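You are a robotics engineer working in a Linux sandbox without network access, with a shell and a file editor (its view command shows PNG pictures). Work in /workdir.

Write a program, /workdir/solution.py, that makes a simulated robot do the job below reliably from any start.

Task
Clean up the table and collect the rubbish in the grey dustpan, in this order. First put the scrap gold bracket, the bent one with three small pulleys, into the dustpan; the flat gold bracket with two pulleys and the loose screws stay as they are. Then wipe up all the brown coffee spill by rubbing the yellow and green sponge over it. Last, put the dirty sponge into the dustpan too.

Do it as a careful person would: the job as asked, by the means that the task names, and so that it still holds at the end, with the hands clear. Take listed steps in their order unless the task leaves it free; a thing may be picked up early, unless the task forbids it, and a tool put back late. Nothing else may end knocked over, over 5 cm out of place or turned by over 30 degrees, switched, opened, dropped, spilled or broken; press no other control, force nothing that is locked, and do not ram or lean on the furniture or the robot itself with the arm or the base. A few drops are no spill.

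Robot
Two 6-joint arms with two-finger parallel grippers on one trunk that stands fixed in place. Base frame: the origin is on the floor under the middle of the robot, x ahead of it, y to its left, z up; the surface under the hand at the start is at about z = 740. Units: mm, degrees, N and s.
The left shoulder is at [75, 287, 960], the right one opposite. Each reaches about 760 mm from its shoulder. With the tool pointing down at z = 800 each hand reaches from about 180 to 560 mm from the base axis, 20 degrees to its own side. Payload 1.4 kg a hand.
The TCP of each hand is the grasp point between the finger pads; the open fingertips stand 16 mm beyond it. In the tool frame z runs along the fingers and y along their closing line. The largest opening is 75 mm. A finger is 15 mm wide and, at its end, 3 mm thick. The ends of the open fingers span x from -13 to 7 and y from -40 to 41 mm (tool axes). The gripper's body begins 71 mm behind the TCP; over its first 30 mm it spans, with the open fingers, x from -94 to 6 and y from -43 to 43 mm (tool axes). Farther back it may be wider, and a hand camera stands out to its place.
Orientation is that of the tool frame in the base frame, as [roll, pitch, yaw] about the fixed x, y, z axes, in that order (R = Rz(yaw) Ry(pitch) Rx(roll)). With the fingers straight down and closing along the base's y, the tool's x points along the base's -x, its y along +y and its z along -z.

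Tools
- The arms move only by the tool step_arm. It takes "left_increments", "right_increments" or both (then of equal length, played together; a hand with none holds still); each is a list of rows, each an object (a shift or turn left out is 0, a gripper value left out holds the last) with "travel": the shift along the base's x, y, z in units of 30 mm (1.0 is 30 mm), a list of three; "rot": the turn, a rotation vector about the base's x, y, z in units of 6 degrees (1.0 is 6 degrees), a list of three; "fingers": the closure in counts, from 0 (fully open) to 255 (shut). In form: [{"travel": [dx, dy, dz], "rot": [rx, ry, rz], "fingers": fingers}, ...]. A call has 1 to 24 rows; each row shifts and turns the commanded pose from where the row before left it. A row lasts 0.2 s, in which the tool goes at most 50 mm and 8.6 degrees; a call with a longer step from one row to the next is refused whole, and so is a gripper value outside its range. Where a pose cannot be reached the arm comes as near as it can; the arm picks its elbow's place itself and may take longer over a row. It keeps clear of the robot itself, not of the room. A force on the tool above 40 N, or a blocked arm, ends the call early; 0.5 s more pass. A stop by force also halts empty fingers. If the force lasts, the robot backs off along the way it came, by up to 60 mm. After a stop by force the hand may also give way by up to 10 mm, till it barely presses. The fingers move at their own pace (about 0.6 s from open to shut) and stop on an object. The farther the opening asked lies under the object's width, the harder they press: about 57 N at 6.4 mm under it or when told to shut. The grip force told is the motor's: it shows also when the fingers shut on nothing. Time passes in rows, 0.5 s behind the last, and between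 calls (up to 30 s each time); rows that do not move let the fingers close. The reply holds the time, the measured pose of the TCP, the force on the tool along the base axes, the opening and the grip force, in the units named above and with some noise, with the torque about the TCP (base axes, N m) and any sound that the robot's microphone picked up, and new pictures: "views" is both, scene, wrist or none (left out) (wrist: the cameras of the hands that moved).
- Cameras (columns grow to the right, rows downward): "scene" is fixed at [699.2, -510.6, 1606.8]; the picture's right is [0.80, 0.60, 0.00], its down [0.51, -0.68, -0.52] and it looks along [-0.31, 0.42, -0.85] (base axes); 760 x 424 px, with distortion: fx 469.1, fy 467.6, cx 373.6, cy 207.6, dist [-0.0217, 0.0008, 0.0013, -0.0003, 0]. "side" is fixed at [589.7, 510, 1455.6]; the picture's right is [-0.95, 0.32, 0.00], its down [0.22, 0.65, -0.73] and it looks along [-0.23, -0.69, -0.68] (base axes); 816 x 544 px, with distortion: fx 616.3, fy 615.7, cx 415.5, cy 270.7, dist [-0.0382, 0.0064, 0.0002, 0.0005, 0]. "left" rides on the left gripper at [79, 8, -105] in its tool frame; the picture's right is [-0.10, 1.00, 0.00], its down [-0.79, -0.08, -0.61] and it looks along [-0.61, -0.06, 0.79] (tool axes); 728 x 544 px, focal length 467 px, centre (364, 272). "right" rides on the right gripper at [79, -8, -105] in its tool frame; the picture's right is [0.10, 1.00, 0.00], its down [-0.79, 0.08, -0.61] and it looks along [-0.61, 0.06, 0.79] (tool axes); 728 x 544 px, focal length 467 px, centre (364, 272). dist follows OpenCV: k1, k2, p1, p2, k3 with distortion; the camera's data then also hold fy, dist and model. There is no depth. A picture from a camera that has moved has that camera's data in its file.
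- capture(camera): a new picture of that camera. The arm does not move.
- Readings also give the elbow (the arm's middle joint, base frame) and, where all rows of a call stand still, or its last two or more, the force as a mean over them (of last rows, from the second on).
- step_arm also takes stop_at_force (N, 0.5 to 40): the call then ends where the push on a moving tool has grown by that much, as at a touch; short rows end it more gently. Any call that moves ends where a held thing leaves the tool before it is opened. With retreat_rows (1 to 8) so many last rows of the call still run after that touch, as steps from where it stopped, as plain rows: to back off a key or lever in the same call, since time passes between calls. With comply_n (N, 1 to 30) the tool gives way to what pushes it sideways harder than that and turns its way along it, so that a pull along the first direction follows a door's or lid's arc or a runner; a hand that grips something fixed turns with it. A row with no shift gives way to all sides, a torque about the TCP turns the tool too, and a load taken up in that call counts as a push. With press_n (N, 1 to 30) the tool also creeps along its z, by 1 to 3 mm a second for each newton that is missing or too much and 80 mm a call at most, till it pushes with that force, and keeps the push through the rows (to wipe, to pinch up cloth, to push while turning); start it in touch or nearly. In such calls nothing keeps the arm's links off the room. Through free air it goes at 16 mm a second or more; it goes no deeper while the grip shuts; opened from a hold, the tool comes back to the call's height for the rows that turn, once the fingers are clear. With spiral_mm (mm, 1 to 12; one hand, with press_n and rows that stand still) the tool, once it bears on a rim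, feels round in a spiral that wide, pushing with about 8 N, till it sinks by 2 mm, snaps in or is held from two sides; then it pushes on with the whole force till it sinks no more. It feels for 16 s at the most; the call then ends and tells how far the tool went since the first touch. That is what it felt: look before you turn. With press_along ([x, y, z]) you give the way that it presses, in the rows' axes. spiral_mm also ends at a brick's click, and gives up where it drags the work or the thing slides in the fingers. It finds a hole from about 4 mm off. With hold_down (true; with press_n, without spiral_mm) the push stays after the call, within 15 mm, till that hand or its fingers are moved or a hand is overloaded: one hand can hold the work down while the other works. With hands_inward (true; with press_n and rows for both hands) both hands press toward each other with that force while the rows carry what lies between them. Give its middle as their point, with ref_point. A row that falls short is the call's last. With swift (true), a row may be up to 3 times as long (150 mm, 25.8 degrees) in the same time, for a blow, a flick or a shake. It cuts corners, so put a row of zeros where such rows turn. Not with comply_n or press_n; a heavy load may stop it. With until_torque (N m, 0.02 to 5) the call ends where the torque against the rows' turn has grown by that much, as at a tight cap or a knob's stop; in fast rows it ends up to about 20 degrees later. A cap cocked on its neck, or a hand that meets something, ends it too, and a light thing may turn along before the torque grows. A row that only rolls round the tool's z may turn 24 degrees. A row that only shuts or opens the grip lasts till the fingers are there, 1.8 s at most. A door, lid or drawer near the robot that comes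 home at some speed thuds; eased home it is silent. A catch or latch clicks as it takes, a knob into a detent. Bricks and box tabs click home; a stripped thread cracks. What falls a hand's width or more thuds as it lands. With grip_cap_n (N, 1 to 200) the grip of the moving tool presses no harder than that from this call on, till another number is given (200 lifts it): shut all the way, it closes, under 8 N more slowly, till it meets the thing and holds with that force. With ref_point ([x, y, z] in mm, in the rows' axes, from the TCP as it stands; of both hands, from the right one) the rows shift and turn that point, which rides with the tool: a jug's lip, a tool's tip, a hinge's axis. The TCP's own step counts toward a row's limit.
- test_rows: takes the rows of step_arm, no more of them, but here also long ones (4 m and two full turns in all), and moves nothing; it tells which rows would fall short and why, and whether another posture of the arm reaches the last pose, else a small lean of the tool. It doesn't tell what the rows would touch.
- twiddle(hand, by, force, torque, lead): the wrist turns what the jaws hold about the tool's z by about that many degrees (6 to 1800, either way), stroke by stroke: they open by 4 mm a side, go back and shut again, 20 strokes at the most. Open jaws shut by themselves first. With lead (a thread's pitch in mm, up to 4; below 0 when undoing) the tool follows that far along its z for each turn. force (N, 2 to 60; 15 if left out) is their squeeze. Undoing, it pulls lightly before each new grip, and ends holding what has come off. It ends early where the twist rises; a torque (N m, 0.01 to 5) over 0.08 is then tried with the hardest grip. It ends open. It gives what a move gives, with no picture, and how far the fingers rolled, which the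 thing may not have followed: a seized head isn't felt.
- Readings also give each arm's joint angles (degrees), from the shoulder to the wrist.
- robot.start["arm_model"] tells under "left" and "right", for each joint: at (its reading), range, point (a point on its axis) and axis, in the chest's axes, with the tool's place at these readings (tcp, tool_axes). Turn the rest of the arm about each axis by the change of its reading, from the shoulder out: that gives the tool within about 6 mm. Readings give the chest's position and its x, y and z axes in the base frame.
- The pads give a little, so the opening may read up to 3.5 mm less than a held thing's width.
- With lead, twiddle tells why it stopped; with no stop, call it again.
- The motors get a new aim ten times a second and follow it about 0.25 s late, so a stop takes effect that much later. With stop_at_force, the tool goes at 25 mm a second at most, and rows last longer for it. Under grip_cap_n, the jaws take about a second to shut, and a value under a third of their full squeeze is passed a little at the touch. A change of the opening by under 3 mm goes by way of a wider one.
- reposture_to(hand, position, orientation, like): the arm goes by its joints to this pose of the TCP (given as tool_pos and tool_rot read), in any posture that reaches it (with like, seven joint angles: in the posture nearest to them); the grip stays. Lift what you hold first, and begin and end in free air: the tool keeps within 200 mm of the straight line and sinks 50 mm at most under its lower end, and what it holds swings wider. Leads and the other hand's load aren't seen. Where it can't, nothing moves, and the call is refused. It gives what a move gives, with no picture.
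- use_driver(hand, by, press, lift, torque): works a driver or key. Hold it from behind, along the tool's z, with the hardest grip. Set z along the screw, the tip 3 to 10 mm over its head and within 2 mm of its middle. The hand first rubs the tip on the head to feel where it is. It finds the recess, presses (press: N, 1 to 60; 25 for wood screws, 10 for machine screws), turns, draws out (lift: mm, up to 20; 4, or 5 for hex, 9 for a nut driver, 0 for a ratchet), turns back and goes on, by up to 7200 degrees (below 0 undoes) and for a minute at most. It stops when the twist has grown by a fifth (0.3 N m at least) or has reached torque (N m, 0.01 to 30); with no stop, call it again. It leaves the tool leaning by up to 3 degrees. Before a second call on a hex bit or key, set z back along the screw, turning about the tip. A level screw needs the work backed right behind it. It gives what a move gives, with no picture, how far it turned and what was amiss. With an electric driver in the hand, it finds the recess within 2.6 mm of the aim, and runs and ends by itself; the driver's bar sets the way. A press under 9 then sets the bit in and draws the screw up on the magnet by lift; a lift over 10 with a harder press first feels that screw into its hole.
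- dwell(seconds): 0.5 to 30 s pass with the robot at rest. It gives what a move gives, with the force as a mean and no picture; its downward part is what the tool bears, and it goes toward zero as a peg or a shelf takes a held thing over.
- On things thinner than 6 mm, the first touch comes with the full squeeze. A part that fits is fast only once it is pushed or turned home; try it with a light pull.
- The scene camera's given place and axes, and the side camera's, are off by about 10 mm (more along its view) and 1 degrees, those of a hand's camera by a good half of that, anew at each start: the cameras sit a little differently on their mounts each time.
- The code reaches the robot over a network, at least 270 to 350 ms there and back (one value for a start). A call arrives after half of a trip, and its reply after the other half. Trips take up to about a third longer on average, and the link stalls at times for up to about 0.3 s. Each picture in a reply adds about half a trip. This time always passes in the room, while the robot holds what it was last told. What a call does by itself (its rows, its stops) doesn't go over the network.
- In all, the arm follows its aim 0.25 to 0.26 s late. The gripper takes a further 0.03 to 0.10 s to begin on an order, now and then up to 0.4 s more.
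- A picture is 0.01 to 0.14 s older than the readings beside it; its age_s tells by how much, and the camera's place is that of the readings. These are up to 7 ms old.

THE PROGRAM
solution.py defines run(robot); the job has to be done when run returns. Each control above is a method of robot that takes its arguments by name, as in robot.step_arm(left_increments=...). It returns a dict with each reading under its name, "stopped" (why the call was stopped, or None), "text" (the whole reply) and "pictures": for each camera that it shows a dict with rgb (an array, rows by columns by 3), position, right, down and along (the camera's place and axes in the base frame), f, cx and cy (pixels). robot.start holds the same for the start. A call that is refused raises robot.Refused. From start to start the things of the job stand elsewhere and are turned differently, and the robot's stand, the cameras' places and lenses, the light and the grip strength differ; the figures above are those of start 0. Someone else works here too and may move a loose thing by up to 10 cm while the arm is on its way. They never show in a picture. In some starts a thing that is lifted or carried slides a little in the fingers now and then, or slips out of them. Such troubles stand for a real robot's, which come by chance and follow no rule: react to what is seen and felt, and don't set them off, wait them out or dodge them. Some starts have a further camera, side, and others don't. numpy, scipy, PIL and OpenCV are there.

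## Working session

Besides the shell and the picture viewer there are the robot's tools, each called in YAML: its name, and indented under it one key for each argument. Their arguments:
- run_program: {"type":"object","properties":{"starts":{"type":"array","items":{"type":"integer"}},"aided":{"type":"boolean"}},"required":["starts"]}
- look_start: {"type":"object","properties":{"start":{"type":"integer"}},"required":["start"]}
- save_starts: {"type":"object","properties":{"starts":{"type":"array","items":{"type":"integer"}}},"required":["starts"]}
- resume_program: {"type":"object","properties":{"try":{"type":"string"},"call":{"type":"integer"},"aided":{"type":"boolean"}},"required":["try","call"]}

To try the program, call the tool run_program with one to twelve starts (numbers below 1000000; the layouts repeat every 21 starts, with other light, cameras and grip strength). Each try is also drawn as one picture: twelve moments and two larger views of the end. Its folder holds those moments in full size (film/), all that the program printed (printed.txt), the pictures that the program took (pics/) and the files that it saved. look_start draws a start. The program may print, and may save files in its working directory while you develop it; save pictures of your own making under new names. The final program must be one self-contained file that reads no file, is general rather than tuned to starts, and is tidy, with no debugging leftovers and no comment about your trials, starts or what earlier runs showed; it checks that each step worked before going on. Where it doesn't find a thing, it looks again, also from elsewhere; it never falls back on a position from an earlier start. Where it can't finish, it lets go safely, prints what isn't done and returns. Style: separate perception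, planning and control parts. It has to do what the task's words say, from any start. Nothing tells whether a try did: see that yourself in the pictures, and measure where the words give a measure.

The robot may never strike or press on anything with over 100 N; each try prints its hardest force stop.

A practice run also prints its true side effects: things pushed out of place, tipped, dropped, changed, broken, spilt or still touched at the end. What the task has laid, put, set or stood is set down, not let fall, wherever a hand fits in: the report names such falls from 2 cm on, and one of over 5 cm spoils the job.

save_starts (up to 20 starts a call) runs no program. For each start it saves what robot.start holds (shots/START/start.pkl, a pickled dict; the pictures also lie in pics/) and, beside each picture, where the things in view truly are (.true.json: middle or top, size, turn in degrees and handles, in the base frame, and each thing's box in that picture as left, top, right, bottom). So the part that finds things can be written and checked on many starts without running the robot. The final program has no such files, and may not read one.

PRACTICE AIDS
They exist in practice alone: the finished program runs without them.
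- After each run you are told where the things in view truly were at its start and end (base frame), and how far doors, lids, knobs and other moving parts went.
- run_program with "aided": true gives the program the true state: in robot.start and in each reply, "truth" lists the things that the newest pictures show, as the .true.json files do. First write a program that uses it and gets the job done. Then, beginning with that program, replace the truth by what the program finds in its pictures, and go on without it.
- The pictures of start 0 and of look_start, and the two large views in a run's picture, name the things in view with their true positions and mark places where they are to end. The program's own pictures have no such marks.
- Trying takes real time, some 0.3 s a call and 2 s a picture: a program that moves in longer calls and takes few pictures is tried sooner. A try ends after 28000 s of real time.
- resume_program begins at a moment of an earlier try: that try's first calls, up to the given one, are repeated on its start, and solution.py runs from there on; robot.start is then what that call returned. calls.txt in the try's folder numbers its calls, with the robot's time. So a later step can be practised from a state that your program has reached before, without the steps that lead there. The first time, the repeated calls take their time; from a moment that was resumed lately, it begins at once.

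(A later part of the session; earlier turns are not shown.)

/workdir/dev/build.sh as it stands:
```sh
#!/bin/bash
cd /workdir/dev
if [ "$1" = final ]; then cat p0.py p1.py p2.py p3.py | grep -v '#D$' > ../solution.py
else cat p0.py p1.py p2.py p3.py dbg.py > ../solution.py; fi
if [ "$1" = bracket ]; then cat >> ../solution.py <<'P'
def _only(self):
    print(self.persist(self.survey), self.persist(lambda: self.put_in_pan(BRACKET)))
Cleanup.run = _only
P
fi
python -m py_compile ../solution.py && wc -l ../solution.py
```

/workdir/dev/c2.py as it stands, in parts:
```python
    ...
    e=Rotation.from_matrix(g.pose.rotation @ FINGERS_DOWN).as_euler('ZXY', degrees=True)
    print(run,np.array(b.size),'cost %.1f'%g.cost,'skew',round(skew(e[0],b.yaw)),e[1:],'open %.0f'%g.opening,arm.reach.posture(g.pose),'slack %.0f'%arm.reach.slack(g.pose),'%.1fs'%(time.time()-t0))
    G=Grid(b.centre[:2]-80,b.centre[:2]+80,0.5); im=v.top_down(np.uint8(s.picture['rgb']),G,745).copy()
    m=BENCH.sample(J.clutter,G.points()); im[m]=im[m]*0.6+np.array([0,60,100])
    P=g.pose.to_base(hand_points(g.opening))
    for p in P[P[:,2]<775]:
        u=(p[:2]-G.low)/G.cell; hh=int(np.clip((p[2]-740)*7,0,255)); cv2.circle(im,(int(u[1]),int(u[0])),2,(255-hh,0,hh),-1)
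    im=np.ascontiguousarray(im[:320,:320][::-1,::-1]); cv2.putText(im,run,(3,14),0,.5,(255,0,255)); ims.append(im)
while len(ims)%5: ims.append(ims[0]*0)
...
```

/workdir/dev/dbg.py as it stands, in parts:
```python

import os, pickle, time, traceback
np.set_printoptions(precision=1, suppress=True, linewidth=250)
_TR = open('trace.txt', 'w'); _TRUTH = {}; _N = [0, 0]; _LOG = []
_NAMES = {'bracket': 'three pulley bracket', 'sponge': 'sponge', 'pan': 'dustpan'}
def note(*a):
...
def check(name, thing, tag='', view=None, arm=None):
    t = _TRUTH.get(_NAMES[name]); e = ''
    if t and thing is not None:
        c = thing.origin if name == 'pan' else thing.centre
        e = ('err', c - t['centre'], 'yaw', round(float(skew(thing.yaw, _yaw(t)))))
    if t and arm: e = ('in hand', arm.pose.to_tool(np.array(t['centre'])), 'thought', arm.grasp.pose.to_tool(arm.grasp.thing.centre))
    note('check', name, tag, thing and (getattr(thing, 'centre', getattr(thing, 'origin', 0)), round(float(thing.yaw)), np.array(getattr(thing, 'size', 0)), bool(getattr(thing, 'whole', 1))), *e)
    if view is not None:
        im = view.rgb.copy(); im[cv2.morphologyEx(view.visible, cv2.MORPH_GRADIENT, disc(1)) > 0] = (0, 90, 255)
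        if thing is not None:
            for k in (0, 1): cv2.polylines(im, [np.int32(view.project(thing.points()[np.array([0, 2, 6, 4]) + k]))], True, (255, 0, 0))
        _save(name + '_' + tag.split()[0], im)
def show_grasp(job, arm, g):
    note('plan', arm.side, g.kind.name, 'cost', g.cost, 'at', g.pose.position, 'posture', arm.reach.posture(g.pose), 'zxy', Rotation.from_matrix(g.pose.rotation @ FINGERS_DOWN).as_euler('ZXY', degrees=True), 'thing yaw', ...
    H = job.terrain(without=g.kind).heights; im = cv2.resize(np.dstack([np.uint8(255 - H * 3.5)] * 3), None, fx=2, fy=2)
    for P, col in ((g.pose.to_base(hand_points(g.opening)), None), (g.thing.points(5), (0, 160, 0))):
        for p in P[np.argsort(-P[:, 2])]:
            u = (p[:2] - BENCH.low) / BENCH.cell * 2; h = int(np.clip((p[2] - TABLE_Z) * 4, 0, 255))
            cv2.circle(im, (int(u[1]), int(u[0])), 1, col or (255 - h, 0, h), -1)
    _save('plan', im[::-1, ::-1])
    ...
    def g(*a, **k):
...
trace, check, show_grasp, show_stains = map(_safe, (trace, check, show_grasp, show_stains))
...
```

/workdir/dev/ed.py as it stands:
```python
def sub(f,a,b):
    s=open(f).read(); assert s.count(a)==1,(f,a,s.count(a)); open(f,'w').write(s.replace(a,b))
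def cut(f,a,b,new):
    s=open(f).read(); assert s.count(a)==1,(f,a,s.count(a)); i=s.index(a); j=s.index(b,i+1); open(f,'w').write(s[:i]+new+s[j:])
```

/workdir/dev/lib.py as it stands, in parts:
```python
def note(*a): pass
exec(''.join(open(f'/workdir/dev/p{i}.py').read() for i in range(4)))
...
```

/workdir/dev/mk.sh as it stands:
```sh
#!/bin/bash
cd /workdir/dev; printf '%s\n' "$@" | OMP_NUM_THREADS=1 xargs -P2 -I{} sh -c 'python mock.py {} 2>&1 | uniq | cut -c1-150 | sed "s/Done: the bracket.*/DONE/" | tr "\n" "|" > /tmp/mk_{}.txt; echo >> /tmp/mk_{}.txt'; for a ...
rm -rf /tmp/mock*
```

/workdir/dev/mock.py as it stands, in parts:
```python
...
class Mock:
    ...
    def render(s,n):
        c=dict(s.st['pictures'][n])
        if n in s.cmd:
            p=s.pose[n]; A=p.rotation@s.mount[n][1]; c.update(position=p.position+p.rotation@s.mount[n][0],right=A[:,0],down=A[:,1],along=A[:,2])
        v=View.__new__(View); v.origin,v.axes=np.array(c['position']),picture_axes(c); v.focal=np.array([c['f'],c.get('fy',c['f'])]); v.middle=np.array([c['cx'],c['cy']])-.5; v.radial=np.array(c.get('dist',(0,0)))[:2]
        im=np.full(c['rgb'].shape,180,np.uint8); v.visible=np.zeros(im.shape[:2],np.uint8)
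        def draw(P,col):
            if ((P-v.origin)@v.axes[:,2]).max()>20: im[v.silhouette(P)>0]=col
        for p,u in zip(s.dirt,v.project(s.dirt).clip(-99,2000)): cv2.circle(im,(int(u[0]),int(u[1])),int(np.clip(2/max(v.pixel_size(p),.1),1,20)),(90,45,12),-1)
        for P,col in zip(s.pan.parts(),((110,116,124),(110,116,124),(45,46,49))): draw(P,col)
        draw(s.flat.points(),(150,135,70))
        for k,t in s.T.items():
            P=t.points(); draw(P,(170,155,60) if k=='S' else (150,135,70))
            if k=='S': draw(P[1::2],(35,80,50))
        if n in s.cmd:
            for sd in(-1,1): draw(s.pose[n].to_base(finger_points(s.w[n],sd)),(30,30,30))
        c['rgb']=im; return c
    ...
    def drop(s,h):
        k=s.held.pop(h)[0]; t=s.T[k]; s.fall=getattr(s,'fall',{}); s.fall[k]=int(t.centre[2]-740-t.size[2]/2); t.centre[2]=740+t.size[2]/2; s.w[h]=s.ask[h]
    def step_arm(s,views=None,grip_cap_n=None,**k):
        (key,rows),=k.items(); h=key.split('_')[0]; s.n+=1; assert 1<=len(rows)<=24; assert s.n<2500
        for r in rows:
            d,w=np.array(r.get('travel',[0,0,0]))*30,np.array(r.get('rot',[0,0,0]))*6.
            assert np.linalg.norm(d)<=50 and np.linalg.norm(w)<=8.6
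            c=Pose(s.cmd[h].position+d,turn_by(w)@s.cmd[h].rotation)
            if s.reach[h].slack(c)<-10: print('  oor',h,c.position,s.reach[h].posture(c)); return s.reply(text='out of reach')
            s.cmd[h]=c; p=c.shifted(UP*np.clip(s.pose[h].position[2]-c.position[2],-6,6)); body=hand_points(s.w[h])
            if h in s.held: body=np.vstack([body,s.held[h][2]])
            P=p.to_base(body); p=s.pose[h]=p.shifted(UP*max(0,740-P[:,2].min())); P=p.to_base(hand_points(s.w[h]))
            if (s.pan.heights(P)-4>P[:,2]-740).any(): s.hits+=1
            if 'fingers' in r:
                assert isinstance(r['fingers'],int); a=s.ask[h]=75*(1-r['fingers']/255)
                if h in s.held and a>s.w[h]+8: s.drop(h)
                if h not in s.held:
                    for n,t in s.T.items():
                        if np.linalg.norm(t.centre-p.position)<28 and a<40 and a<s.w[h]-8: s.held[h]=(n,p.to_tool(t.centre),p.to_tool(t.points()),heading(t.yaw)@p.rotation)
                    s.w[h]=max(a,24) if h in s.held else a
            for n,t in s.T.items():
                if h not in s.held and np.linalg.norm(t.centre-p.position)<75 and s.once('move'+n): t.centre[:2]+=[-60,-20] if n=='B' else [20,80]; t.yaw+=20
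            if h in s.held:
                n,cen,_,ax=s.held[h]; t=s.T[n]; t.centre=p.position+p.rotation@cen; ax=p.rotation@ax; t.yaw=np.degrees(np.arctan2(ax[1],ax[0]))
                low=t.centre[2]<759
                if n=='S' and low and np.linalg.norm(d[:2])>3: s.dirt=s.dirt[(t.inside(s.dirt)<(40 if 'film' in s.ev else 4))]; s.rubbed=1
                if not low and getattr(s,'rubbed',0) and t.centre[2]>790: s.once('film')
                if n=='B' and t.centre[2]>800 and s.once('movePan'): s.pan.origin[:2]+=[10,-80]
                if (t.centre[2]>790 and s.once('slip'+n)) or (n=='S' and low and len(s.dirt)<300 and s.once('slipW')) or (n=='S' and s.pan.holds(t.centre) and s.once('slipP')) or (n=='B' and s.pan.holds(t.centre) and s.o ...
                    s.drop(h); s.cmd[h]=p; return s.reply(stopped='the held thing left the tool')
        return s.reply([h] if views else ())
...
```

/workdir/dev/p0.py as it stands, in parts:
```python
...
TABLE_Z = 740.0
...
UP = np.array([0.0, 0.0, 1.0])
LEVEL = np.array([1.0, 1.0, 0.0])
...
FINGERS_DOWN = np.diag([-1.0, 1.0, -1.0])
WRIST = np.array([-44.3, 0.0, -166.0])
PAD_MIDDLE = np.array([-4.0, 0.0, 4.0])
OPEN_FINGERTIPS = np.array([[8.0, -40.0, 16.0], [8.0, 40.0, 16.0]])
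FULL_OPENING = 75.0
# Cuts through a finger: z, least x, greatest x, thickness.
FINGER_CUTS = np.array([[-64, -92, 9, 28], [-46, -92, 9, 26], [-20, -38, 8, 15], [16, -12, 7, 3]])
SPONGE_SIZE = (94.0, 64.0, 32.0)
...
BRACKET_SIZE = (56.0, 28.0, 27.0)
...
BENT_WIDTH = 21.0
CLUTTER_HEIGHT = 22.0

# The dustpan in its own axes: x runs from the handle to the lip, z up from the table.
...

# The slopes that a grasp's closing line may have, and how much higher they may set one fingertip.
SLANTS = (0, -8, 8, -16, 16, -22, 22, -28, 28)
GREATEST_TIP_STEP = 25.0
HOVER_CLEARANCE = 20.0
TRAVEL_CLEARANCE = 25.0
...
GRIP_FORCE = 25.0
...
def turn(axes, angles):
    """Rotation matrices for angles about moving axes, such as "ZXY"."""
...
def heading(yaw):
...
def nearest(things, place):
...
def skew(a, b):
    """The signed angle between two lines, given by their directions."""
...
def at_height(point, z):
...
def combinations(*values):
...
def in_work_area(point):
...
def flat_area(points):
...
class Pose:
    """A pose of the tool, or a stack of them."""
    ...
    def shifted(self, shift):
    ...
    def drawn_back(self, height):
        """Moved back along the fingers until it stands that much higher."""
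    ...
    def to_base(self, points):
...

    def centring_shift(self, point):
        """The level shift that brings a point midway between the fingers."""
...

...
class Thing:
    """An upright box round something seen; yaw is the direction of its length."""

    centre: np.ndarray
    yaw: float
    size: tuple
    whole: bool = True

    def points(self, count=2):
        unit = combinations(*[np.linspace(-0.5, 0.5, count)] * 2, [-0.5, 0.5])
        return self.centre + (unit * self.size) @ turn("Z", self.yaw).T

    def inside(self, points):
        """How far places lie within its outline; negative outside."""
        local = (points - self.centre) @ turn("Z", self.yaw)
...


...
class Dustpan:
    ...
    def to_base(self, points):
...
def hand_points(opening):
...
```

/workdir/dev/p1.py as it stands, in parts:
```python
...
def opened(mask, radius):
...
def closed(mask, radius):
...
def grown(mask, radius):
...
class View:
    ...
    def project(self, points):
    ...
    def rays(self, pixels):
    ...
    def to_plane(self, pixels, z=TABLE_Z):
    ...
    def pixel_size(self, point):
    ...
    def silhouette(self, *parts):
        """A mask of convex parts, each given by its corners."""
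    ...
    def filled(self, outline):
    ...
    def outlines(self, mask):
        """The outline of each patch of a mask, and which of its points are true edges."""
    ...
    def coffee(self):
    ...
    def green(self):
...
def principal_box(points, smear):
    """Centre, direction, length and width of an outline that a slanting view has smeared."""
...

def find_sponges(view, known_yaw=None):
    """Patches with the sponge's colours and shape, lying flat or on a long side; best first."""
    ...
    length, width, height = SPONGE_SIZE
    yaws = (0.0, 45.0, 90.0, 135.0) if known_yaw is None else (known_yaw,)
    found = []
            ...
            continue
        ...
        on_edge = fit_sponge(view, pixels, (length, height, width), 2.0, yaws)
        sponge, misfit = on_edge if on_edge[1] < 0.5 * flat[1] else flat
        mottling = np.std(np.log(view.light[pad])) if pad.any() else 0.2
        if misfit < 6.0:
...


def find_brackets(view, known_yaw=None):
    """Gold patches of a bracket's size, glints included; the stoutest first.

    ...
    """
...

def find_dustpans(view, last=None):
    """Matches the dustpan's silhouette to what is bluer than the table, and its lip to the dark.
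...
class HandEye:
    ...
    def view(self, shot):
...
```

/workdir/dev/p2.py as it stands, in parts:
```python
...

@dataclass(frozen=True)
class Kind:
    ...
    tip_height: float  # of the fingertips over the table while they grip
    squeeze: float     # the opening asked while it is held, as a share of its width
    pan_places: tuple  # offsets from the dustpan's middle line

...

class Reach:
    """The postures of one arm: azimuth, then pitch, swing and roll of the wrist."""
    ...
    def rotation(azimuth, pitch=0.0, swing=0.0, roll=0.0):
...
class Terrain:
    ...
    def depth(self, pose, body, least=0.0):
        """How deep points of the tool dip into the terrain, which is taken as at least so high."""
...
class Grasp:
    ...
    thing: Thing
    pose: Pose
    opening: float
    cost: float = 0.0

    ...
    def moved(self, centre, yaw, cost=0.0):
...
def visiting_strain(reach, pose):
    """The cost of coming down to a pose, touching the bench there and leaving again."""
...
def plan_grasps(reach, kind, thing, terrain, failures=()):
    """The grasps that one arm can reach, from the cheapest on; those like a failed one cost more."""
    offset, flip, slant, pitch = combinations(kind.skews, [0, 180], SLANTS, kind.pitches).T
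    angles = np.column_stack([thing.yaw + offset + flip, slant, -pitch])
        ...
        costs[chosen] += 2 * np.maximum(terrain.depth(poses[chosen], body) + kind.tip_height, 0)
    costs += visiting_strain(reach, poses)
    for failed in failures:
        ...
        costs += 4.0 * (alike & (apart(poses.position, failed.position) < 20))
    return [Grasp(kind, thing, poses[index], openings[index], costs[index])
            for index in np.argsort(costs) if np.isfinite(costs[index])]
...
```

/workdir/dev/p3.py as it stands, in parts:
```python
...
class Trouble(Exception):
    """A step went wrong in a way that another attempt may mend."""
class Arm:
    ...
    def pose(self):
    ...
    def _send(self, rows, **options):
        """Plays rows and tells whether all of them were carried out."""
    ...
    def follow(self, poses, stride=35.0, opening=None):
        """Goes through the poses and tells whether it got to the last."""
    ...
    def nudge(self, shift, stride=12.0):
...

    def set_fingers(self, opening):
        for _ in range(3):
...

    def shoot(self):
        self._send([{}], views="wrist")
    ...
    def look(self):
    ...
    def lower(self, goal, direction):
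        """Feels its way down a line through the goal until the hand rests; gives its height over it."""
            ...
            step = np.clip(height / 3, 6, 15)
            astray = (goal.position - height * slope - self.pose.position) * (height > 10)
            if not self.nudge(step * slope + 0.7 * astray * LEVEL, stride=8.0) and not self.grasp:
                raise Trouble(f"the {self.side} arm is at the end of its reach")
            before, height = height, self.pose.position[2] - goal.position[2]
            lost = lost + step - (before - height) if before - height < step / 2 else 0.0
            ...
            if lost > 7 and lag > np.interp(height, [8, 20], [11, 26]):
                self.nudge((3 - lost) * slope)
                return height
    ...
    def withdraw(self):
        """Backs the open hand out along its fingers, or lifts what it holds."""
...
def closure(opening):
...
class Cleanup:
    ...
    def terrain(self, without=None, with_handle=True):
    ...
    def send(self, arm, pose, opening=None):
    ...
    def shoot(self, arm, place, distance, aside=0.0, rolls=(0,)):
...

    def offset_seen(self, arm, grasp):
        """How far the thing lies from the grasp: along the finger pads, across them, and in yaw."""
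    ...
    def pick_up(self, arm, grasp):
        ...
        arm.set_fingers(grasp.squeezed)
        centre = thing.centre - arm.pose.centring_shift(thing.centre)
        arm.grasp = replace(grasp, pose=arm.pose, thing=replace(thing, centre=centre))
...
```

```bash
cd /workdir/dev; python - <<'E'
from ed import *
# ---- p0
sub('p0.py','''PAD_MIDDLE = np.array([-4.0, 0.0, 4.0])
''','''PAD_MIDDLE = np.array([-4.0, 0.0, 4.0])
# The edges of a finger's pad: outward normal and distance from the TCP.
PAD_EDGES = np.array([[1, 0, 0, 7.5], [0, 0, 1, 16], [-0.81, 0, 0.585, 19.1]])
''')
sub('p0.py','''CLUTTER_HEIGHT = 22.0
''','''# Its sheet metal as ranges of x, y and z: first the square tube at one end, then that tube's lug.
BRACKET_BOXES = (((0, 25), (3, 11.5), (0, 13.5)), ((24, 27), (4, 11), (13, 20)),
                 ((-11, -3), (3, 4), (0, 21)), ((-11, -3), (3, 11), (21, 22)),
                 ((-27, 0), (3, 4), (7, 14)), ((-26, -16), (-8, 3), (7, 8)),
                 ((-3, 8), (-13, 3), (12, 13)), ((-12, 0), (-2, 3), (1, 13)))
BRACKET_PULLEYS, PULLEY_RADIUS = ((-1, -9, 16), (-21, -5, 4)), 7.2
# The tilts and rolls in which it can come to rest.
BRACKET_RESTS = ((0, 0), (0, -90), (8, 167), (10, 54))
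CLUTTER_HEIGHT = 22.0
''')
cut('p0.py',"# The slopes that a grasp's","HOVER_CLEARANCE",'''PULLEY_CLEARANCE = 4.0
''')
sub('p0.py','''    """An upright box round something seen; yaw is the direction of its length."""
''','''    """An upright box round something seen; yaw is the direction of its length.

    Where more is known of it, shape holds its convex parts in the box's axes.
    """
''')
sub('p0.py','''    whole: bool = True

''','''    whole: bool = True
    shape: tuple = ()

    def parts(self):
        axes = turn("Z", self.yaw)
        return [self.centre + part @ axes.T for part in self.shape]

''')
sub('p0.py','''    def centring_shift(self, point):''','''    def pad_depth(self, points):
        """How far points lie within the outline of the finger pads; negative outside."""
        local = (points - self.position[..., None, :]) @ self.rotation
        return np.min(PAD_EDGES[:, 3] - local @ PAD_EDGES[:, :3].T, axis=-1)

    def tip_rise(self, travel):
        """How far the lower fingertip rises while slanted fingers close by that much."""
        return np.abs(self.rotation[..., 2:, 1]) * travel / 2 * UP

    def centring_shift(self, point):''')
# ---- p1
sub('p1.py','def find_sponges(view, known_yaw=None):','def find_sponges(view, last=None):')
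sub('p1.py','if known_yaw is None else (known_yaw,)','if last is None else (last.yaw,)')
sub('p1.py','''        sponge, misfit = on_edge if on_edge[1] < 0.5 * flat[1] else flat
''','''        stands_on_edge = last.size != SPONGE_SIZE if last else on_edge[1] < 0.5 * flat[1]
        sponge, misfit = on_edge if stands_on_edge else flat
''')
cut('p1.py','def find_brackets(','def find_dustpans(','''def bracket_shape(rest):
    """The bent bracket's parts as it rests in one way, counted from the middle of its box."""
    wheel = np.array([PULLEY_RADIUS * heading(yaw) + z * UP
                      for yaw in range(0, 360, 45) for z in (-2, 2)])
    parts = [combinations(*box) for box in BRACKET_BOXES] + [wheel + hub for hub in BRACKET_PULLEYS]
    parts = [part @ turn("YX", rest).T for part in parts]
    low, high = np.vstack(parts).min(axis=0), np.vstack(parts).max(axis=0)
    return tuple(part - at_height((low + high) / 2, low[2] + BRACKET_SIZE[2] / 2) for part in parts)


def fit_bracket(view, guesses, steps):
    """Matches the bracket's silhouette to what is yellow, by steps in yaw, x, y and perhaps z."""
    yellow = np.float32(np.interp(view.yellow, [0.08, 0.24], [-1, 1]) * view.visible)
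    simplex = np.vstack([np.zeros(len(steps)), np.diag(steps)])

    def changed(guess, change):
        shift = np.append(change[1:], 0)[:3]
        return replace(guess, centre=guess.centre + shift, yaw=guess.yaw + change[0])

    def mismatch(change, guess):
        mask = view.silhouette(*changed(guess, change).parts())
        return -cv2.mean(yellow, mask)[0] * cv2.countNonZero(mask)

    def improved(guess):
        fit = minimize(mismatch, simplex[0], args=(guess,), method="Nelder-Mead",
                       options={"initial_simplex": simplex, "xatol": 0.3, "fatol": 20})
        return fit.fun, changed(guess, fit.x)

    fits = list(map(improved, guesses))  #D
    note("fits", np.array([fit[0] for fit in fits]))  #D
    _, best = min(map(improved, guesses), key=lambda pair: pair[0])
    return improved(best)[1]


def find_brackets(view, last=None):
    """Gold patches of a bracket's size, glints included; the stoutest first.

    Seen from near by, they get the bent bracket's shape. Given where it was last seen, it is only
    followed from there, in height as well.
    """
    height = BRACKET_SIZE[2]
    gold = view.gold() & (view.light > 0.08)
    if last:
        guesses = [replace(last, centre=last.centre + z * UP) for z in (0, -8, 8)]
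        bracket = fit_bracket(view, guesses, [8, 4, 4, 4])
        covered = view.silhouette(*bracket.parts()) & view.visible
        return [bracket] if cv2.mean(np.uint8(gold), covered)[0] > 0.45 else []
    foreign = grown(opened(view.green() | view.coffee(), 1), 3)
    glints = (view.light > 1.3 * cv2.blur(view.light, (41, 41))) & (view.light > 1.15)
    found = []
    for outline, true in view.outlines(opened(closed(gold | glints & grown(gold, 3), 1), 1)):
        points = view.to_plane(outline, TABLE_Z + height / 2)
        if not 280 < flat_area(points) < 3500 or foreign[outline[:, 1], outline[:, 0]].mean() > 0.25:
            continue
        ray = view.rays(outline.mean(axis=0))
        centre, yaw, length, width = principal_box(points, 0.75 * height * ray / ray[2])
        dull = view.yellow[view.filled(outline)].mean() < 0.19
        if dull or not in_work_area(centre) or not 35 < length < 120:
            continue
        bracket = Thing(centre, yaw, (length, width, height), true.mean() > 0.9)
        if view.pixel_size(centre) < 1.0:
            guesses = [replace(bracket, yaw=yaw + flip, shape=bracket_shape(rest))
                       for rest in BRACKET_RESTS for flip in (0, 180)]
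            bracket = fit_bracket(view, guesses, [12, 4, 4])
        found.append(bracket)
    return sorted(found, key=lambda thing: -thing.size[1])


''')
# ---- p2
cut('p2.py','@dataclass(frozen=True)','class Reach:','''def pads_on_middle(thing, poses):
    """Moves poses, without lifting them, to grip a thing's middle; gives them with their costs."""
    poses = poses.shifted((thing.centre - poses.position - poses.rotation @ PAD_MIDDLE) * LEVEL)
    return poses.shifted(poses.centring_shift(thing.centre)), 120 * poses.rotation[:, 2, 1] ** 2


def pads_on_tube(bracket, poses):
    """Moves poses to grip as much of the bracket's tube as they can clear of its pulleys."""
    tube, _, *others = bracket.parts()
    rise = poses.tip_rise(BRACKET.opening - BRACKET.width)
    poses = poses.shifted((tube[4:].mean(axis=0) - poses.position) * LEVEL - rise)
    for _ in range(5):
        fouling = poses.pad_depth(np.vstack(others)).max(axis=1) + PULLEY_CLEARANCE
        poses = poses.shifted(np.outer(fouling, heading(bracket.yaw)))
        poses = poses.shifted(poses.centring_shift(tube[4:].mean(axis=0)))
    walls = tube[0] + combinations(np.linspace(0, 1, 20), [0, 1], np.linspace(0, 1, 10)) @ (
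        tube[[4, 2, 1]] - tube[0])
    held = np.mean(poses.pad_depth(walls) > 0, axis=1)
    return poses.shifted(rise), 4 / (held + 0.02)


@dataclass(frozen=True)
class Kind:
    """How one kind of thing is recognised, gripped and laid in the dustpan."""

    name: str
    find: Callable
    least_width: float    # of its outline
    place_pads: Callable
    skews: tuple          # allowed angles between its length and the finger pads
    slants: tuple         # allowed slopes of the closing line
    pitches: range        # allowed leans of the fingers about the closing line
    tolerance: float      # of the fingers' place along its length
    tip_height: float     # of the fingertips over the table while they grip
    opening: float        # of the fingers round it
    width: float          # at which they hold it
    pan_places: tuple     # offsets from the dustpan's middle line


BRACKET = Kind("bracket", find_brackets, BENT_WIDTH, pads_on_tube, skews=(0, -12, 12),
               slants=(0, -8, 8, -16, 16, -22, 22, -28, 28, -34, 34), pitches=range(-12, 43, 6),
               tolerance=3.5, tip_height=0.0, opening=40.0, width=9.0, pan_places=(-62, 62))
SPONGE = Kind("sponge", find_sponges, 0.0, pads_on_middle, skews=(0,),
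              slants=(0, -8, 8, -16, 16), pitches=range(-6, 31, 6),
              tolerance=10.0, tip_height=7.0, opening=FULL_OPENING, width=36.0,
              pan_places=(-40, -20, 0, 20, 40))


''')
E
grep -n 'squeez\|\.opening' p2.py p3.py | grep -v 'self\.opening' | cut -c1-140
```

```text
p2.py:14:    rise = poses.tip_rise(BRACKET.opening - BRACKET.width)
p2.py:137:    def squeezed(self):
p2.py:138:        return self.kind.squeeze * self.thing.size[1]
p2.py:189:    body = np.vstack([hand_points(grasp.opening), grasp.load()])
p2.py:214:    hand, load = hand_points(grasp.squeezed), grasp.load()
p3.py:165:        opening, self.grasp = self.grasp.opening, None
p3.py:350:        self.send(arm, grasp.pose.drawn_back(hover + 22), grasp.opening)
p3.py:381:        arm.set_fingers(grasp.squeezed)
```

```bash
cd /workdir/dev; python - <<'E'
from ed import *
sub('p2.py','BRACKET.opening - BRACKET.width','BRACKET.opening - TUBE_WIDTH')
sub('p0.py','''BRACKET_PULLEYS, PULLEY_RADIUS = ((-1, -9, 16), (-21, -5, 4)), 7.2
''','''BRACKET_PULLEYS = ((-1, -9, 16), (-21, -5, 4))
PULLEY_RADIUS, TUBE_WIDTH = 7.2, 8.5
''')
sub('p2.py',"    width: float          # at which they hold it\n","    squeeze: float        # the opening asked while it is held, as a share of its width\n")
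sub('p2.py','width=9.0','squeeze=0.0'); sub('p2.py','width=36.0','squeeze=0.56')
sub('p2.py','''    pose: Pose
    opening: float
''','''    pose: Pose
''')
sub('p2.py','hand_points(grasp.opening)','hand_points(grasp.kind.opening)')
cut('p2.py','    offset, flip, slant, pitch =','    costs += visiting_strain(reach, poses)','''    offset, flip, slant, pitch = combinations(kind.skews, [0, 180], kind.slants, kind.pitches).T
    angles = np.column_stack([thing.yaw + offset + flip, slant, -pitch])
    poses = Pose(np.zeros_like(angles), turn("ZXY", angles) @ FINGERS_DOWN)
    body = hand_points(kind.opening)
    poses.position[:, 2] = TABLE_Z + kind.tip_height - poses.to_base(body)[..., 2].min(axis=1)
    poses, costs = kind.place_pads(thing, poses)
    costs += 0.008 * (pitch - 6) ** 2 + 0.015 * slant ** 2 + 0.3 * np.abs(offset)
    costs += np.maximum(terrain.depth(poses, body) + kind.tip_height, 0)
''')
sub('p2.py','poses[index], openings[index], costs[index]','poses[index], costs[index]')
sub('p3.py','self.grasp.opening, None','self.grasp.kind.opening, None')
cut('p3.py','    def set_fingers(','    def shoot(self):','''    def set_fingers(self, opening, shift=0 * UP):
        self.command = self.command.shifted(shift)
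        rows = [{"fingers": closure(opening)}, {"travel": (shift / 30).tolist()}, {}, {}]
        for _ in range(3):
            if self._send(rows, grip_cap_n=GRIP_FORCE):
                break
            rows[1] = {}

''')
cut('p3.py','    def offset_seen(','        centre = thing.centre - arm.pose','''    def resight(self, arm, grasp, doubt):
        """Moves a grasp to where its thing now appears; the hand's height is in doubt by that much."""
        view, last = arm.look(), grasp.thing
        seen = nearest(grasp.kind.find(view, last), last.centre)
        check(grasp.kind.name, seen, "servo", view)  #D
        offset = seen.centre - last.centre if seen else np.full(3, np.inf)
        if np.linalg.norm(offset) > 30 or abs(offset[2]) > 6 * doubt or abs(skew(seen.yaw, last.yaw)) > 15:
            raise Trouble(f"the {grasp.kind.name} is no longer where it was seen")
        # Its apparent size tells its distance, which is weighed against the hand's height.
        ray = (seen.centre - view.origin) / np.linalg.norm(seen.centre - view.origin)
        offset -= ray * offset[2] * ray[2] / (ray[2] ** 2 + (doubt / RANGE_DOUBT) ** 2)
        arm.eye.sag += offset[2]
        note("offset", offset, skew(seen.yaw, last.yaw))  #D
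        return grasp.moved(last.centre + offset, last.yaw + skew(seen.yaw, last.yaw))

    def straddle(self, arm, grasp):
        """Sets the open fingertips on the bench on both sides of a thing; gives the thing."""
        kind, hover = grasp.kind, grasp.thing.size[2] + HOVER_CLEARANCE
        self.send(arm, grasp.pose.drawn_back(hover + 22), kind.opening)
        lead = -kind.tip_height * UP
        for attempt in range(4):
            arm.follow([grasp.pose.drawn_back(hover)], stride=12.0)
            grasp = self.resight(arm, grasp, doubt=7.0)
            height = arm.lower(grasp.pose.shifted(lead), grasp.pose.rotation[:, 2])
            note("touch", height, arm.eye.sag)  #D
            if height + arm.eye.sag > 17:
                raise Trouble(f"the fingers met something on their way down to the {kind.name}")
            arm.eye.sag += height
            grasp = self.resight(arm, grasp, doubt=1.2)
            miss = (grasp.pose.position - arm.pose.position) * LEVEL
            note("miss", miss @ turn("Z", grasp.thing.yaw))  #D
            if abs(miss @ heading(grasp.thing.yaw)) < kind.tolerance + attempt / 2:
                return grasp.thing
            lead = lead + 0.8 * miss
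            arm.withdraw()
        raise Trouble(f"the fingers could not be set beside the {kind.name}")

    def pick_up(self, arm, grasp):
        show_grasp(self, arm, grasp)  #D
        kind, thing = grasp.kind, self.straddle(arm, grasp)
        if kind.tip_height:
            arm.rise(kind.tip_height)
            arm.set_fingers(grasp.squeezed)
        else:
            arm.set_fingers(grasp.squeezed, shift=-arm.pose.tip_rise(kind.opening))
''')
sub('p0.py','PULLEY_CLEARANCE = 4.0\n','RANGE_DOUBT = 3.0\nPULLEY_CLEARANCE = 4.0\n')
cut('p3.py','            astray = (goal.position - height','                raise Trouble(f"the {self.side} arm is at the end','''            astray = (goal.position - height * slope - self.pose.position) * (height > 10)
            onward = (np.clip(height, 0, step) * slope + 0.7 * astray) * LEVEL
            if not self.nudge(onward - step * UP, stride=8.0) and not self.grasp:
''')
sub('p3.py','self.nudge((3 - lost) * slope)','self.nudge((lost - 3) * UP)')
sub('dbg.py',"'open', g.opening, ","")
sub('dbg.py',"hand_points(g.opening)","hand_points(g.kind.opening)")
sub('dbg.py',"""        if thing is not None:
            for k""","""        if thing is not None and thing.shape:
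            for q in thing.parts(): cv2.polylines(im, [cv2.convexHull(np.int32(view.project(q)))], True, (255, 0, 0))
        elif thing is not None:
            for k""")
sub('c2.py',"'open %.0f'%g.opening,","'held cost',pads_on_tube(b,g.pose[None])[1],'flip',abs((e[0]-b.yaw+180)%360-180)>90,")
sub('c2.py',"hand_points(g.opening)","hand_points(40)")
sub('c2.py',"    im=np.ascont","    for q in b.parts(): cv2.polylines(im,[cv2.convexHull(np.int32((q[:,:2]-G.low)[:,::-1]/G.cell))],True,(0,255,0))\n    im=np.ascont")
sub('lib.py',"def note(*a): pass","import os\ndef note(*a):\n    if os.environ.get('V'): print('  #',*a)")
E
time V=1 python c2.py $(cd ../runs; ls -d 012* 015*) | grep -v 'tips\|mount\|^ \['
```

```text
  # fits [-2468.8 -1417.9 -1768.5 -1689.9 -1621.8 -1575.6 -1681.4 -1663.8]
012_start0 [53.4 30.5 27. ] cost 28.5 skew 0 [34.  0.] held cost [9.5] flip False [  10.8   33.3   -7.1 -100.6] slack 38 0.1s
  # fits [-2973.7 -1862.6 -1879.9 -2093.  -1606.3 -2142.  -2077.  -2097.8]
012_start18 [67.  32.4 27. ] cost 57.1 skew 12 [ 34. -30.] held cost [16.8] flip False [  8.5  44.1  -1.4 -54.9] slack 13 0.2s
  # fits [-1204.2 -2565.3 -2041.3 -1551.8 -1586.3 -1337.4 -1268.7 -1956.9]
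012_start3 [55.7 28.8 27. ] cost 16.5 skew 0 [  0. -24.] held cost [12.3] flip True [11.4 24.  -0.3 -0.7] slack 35 0.1s
  # fits [-3221.3 -2094.8 -2179.1 -2216.4 -1974.7 -2217.8 -2074.3 -2294.5]
012_start8 [62.5 33.  27. ] cost 40.0 skew 12 [ 34. -24.] held cost [14.5] flip False [ 14.3  40.1  -8.2 -68.5] slack 25 0.1s
  # fits [-1562.5 -2871.8 -1810.1 -1827.  -1925.7 -2074.4 -1898.4 -2039.6]
012_start9 [56.5 31.2 27. ] cost 18.4 skew 0 [ -0. -24.] held cost [12.3] flip True [12.5 18.8 15.2 37.6] slack 32 0.1s
  # fits [-1052.3 -3135.5 -2149.4 -1592.3 -1649.9 -1269.2 -1346.3 -2527.7]
015_start43 [54.8 32.6 27. ] cost 23.2 skew 0 [-28.  -6.] held cost [10.1] flip False [14.2 27.1  9.5 96.7] slack 33 0.1s
  # fits [-1148.8 -1051.1  -926.8 -1044.6  -914.4  -878.1  -828.4 -1172. ]
  # fits [ -949.9 -2252.6 -1758.1 -1395.  -1134.   -985.  -1100.9 -1590.5]
015_start44 [55.  28.8 27. ] cost 15.8 skew 0 [  0. -24.] held cost [12.3] flip True [ 28.4  23.5  -5.  -11.3] slack 36 0.1s
  # fits [-1284.3 -2454.1 -1480.9  -811.2 -1020.7  -787.9 -1007.1 -1693. ]
015_start46 [58.3 33.5 27. ] cost 45.4 skew 12 [-28. -18.] held cost [10.2] flip False [14.7 31.1 11.3 77.9] slack 27 0.1s
  # fits [ -650.8 -2814.6 -2003.  -1349.  -1442.9 -1069.7 -1114.5 -2214.9]
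015_start47 [54.5 31.8 27. ] cost 18.4 skew 0 [-22.  -6.] held cost [9.8] flip False [15.2 22.7 -1.  73. ] slack 34 0.1s
real	0m10.673s
user	0m10.582s
sys	0m0.270s
```

View /workdir/dev/pics/a.png

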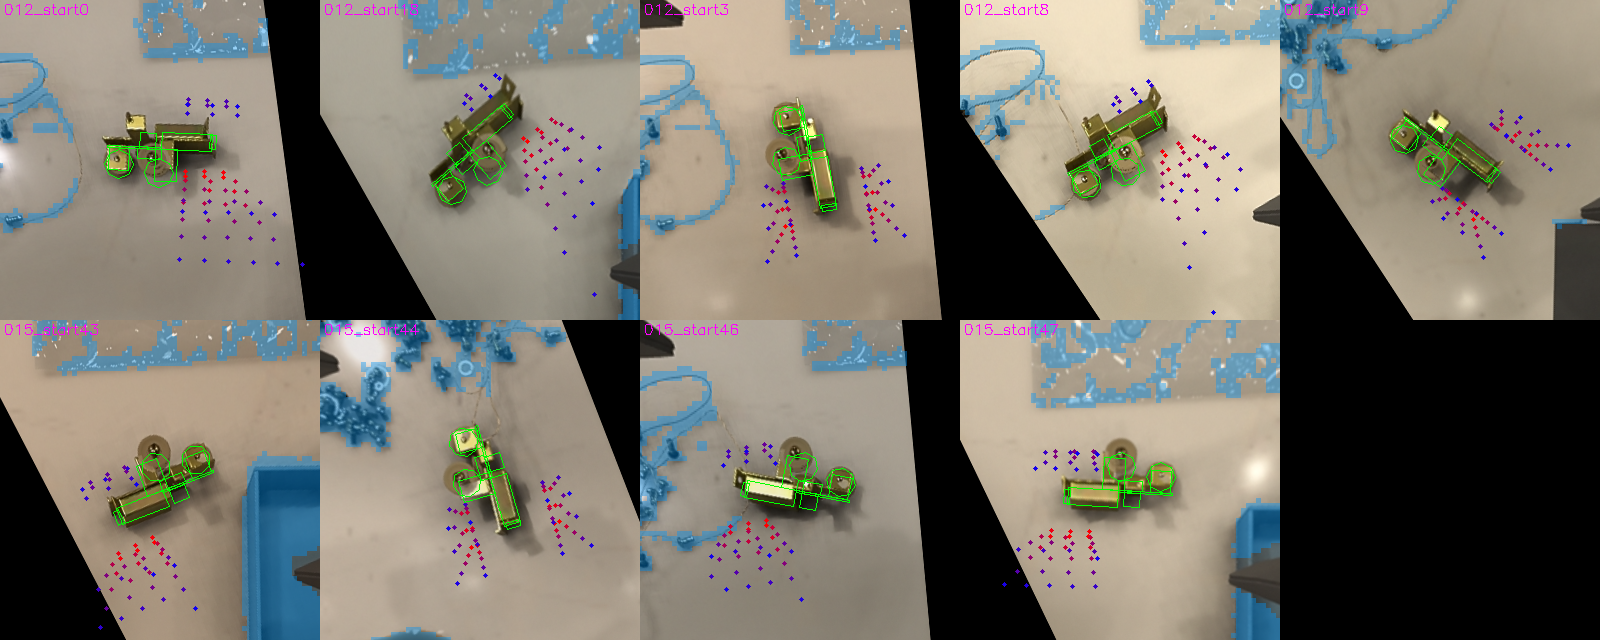

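```bash
cd /workdir/dev; sed -n 12,34p mock.py | cut -c1-260
```

```text
        st=s.st=load(i); s.ev=set(ev); s.n=0; s.hits=0; s.rng=np.random.default_rng(i)
        tp,tb,ts=(truthof(i,n) for n in('dustpan','three pulley bracket','sponge'))
        s.pan=Dustpan(at_height(tp['centre'],740),tp['yaw']); c=st['pictures']['scene']; v=View(c,c['position'],picture_axes(c))
        c=st['pictures'].get('side',c); v=View(c,c['position'],picture_axes(c)); sp=find_spills(v)[0]; off=(sp.centre-[462,18,740]+25)%50-25
        g=Grid(sp.centre[:2]-80,sp.centre[:2]+80,2.0).points().reshape(-1,3); s.dirt=np.array([p for p in g if cv2.pointPolygonTest(np.float32(sp.outline[:,:2]),(float(p[0]),float(p[1])),False)>0])-off
        s.T={'B':Thing(np.array(tb['centre'],float),tb['yaw'],(52,24,26)),'S':Thing(np.array(ts['centre'],float),find_sponges(v)[0].yaw,SPONGE_SIZE)}
        s.flat=Thing(sp.centre-off+[168,92,5],90,(60,13,10))
        if 'nosponge' in ev: s.T['S'].centre[1]=1500
        s.cmd={h:Pose(np.array(st[h+'_tool_pos']),turn('xyz',st[h+'_tool_rot'])) for h in('left','right')}; s.pose=dict(s.cmd); s.w={h:75. for h in s.cmd}; s.ask=dict(s.w); s.held={}
        s.mount={h:(s.cmd[h].to_tool(np.array(st['pictures'][h]['position'])),s.cmd[h].rotation.T@picture_axes(st['pictures'][h])) for h in s.cmd}
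        s.reach={h:Reach(at_height(st['arm_model'][h]['point'][0],st['arm_model'][h]['point'][1][2])+st['chest position']) for h in s.cmd}
        s.start=dict(st,**s.reply([n for n in st['pictures'] if not(n=='side' and 'noside' in ev)]))
    def render(s,n):
        c=dict(s.st['pictures'][n])
        if n in s.cmd:
            p=s.pose[n]; A=p.rotation@s.mount[n][1]; c.update(position=p.position+p.rotation@s.mount[n][0],right=A[:,0],down=A[:,1],along=A[:,2])
        v=View.__new__(View); v.origin,v.axes=np.array(c['position']),picture_axes(c); v.focal=np.array([c['f'],c.get('fy',c['f'])]); v.middle=np.array([c['cx'],c['cy']])-.5; v.radial=np.array(c.get('dist',(0,0)))[:2]
        im=np.full(c['rgb'].shape,180,np.uint8); v.visible=np.zeros(im.shape[:2],np.uint8)
        def draw(P,col):
            if ((P-v.origin)@v.axes[:,2]).max()>20: im[v.silhouette(P)>0]=col
        for p,u in zip(s.dirt,v.project(s.dirt).clip(-99,2000)): cv2.circle(im,(int(u[0]),int(u[1])),int(np.clip(2/max(v.pixel_size(p),.1),1,20)),(90,45,12),-1)
        for P,col in zip(s.pan.parts(),((110,116,124),(110,116,124),(45,46,49))): draw(P,col)
        draw(s.flat.points(),(150,135,70))
```

```bash
cd /workdir/dev; python - <<'E'
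from ed import *
sub('mock.py',"tb['yaw'],(52,24,26))","tb['yaw']-16,(52,24,27),True,bracket_shape((0,0)))")
sub('mock.py',"P=t.points(); draw(P,(170,155,60) if k=='S' else (150,135,70))","P=t.points(); [draw(q,(170,155,60) if k=='S' else (150,135,70)) for q in t.parts() or [P]]")
sub('mock.py',"p.position)<28 and a<40","p.position)<32 and a<38")
sub('mock.py',"t.centre[2]=740+t.size[2]/2; s.w[h]=s.ask[h]","t.centre[2]=740+t.size[2]/2; s.w[h]=s.ask[h]\n        if k=='B' and s.fall[k]>20: t.shape=bracket_shape(BRACKET_RESTS[s.rng.integers(4)])")
sub('p1.py','''    fits = list(map(improved, guesses))  #D
    note("fits", np.array([fit[0] for fit in fits]))  #D
''','')
E
./build.sh bracket; ./mk.sh 4 18 2 0:slipB
```

```text
1650 ../solution.py
== 4|None None|  calls 64 dirt 1153 {'B': ([41., 72.]), 'S': ([483.,  11.])} fall {'B': 5} panhits 0 unused set() 4s|
== 18|None None|  calls 64 dirt 1082 {'B': ([50., 58.]), 'S': ([-402.,  -71.])} fall {'B': 5} panhits 0 unused set() 6s|
== 2|TROUBLE the fingers missed the bracket|None the fingers missed the bracket|  calls 145 dirt 1187 {'B': ([-285.,  145.]), 'S': ([-550.,   30.])} fall 0 panhits 0 unused set() 18s|
== 0:slipB|TROUBLE the right arm was stopped: the held thing left the tool|None None|  calls 89 dirt 1169 {'B': ([50., 54.]), 'S': ([-372.,    6.])} fall {'B': 5} panhits 0 unused set() 8s|
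```

```bash
cd /workdir/dev; sed -i 's/p.position)<32 and a<38/p.position)<42 and a<38/' mock.py; ./mk.sh 2
```

```text
== 2|None None|  calls 65 dirt 1187 {'B': ([46., 72.]), 'S': ([-550.,   30.])} fall {'B': 5} panhits 0 unused set() 7s|
```

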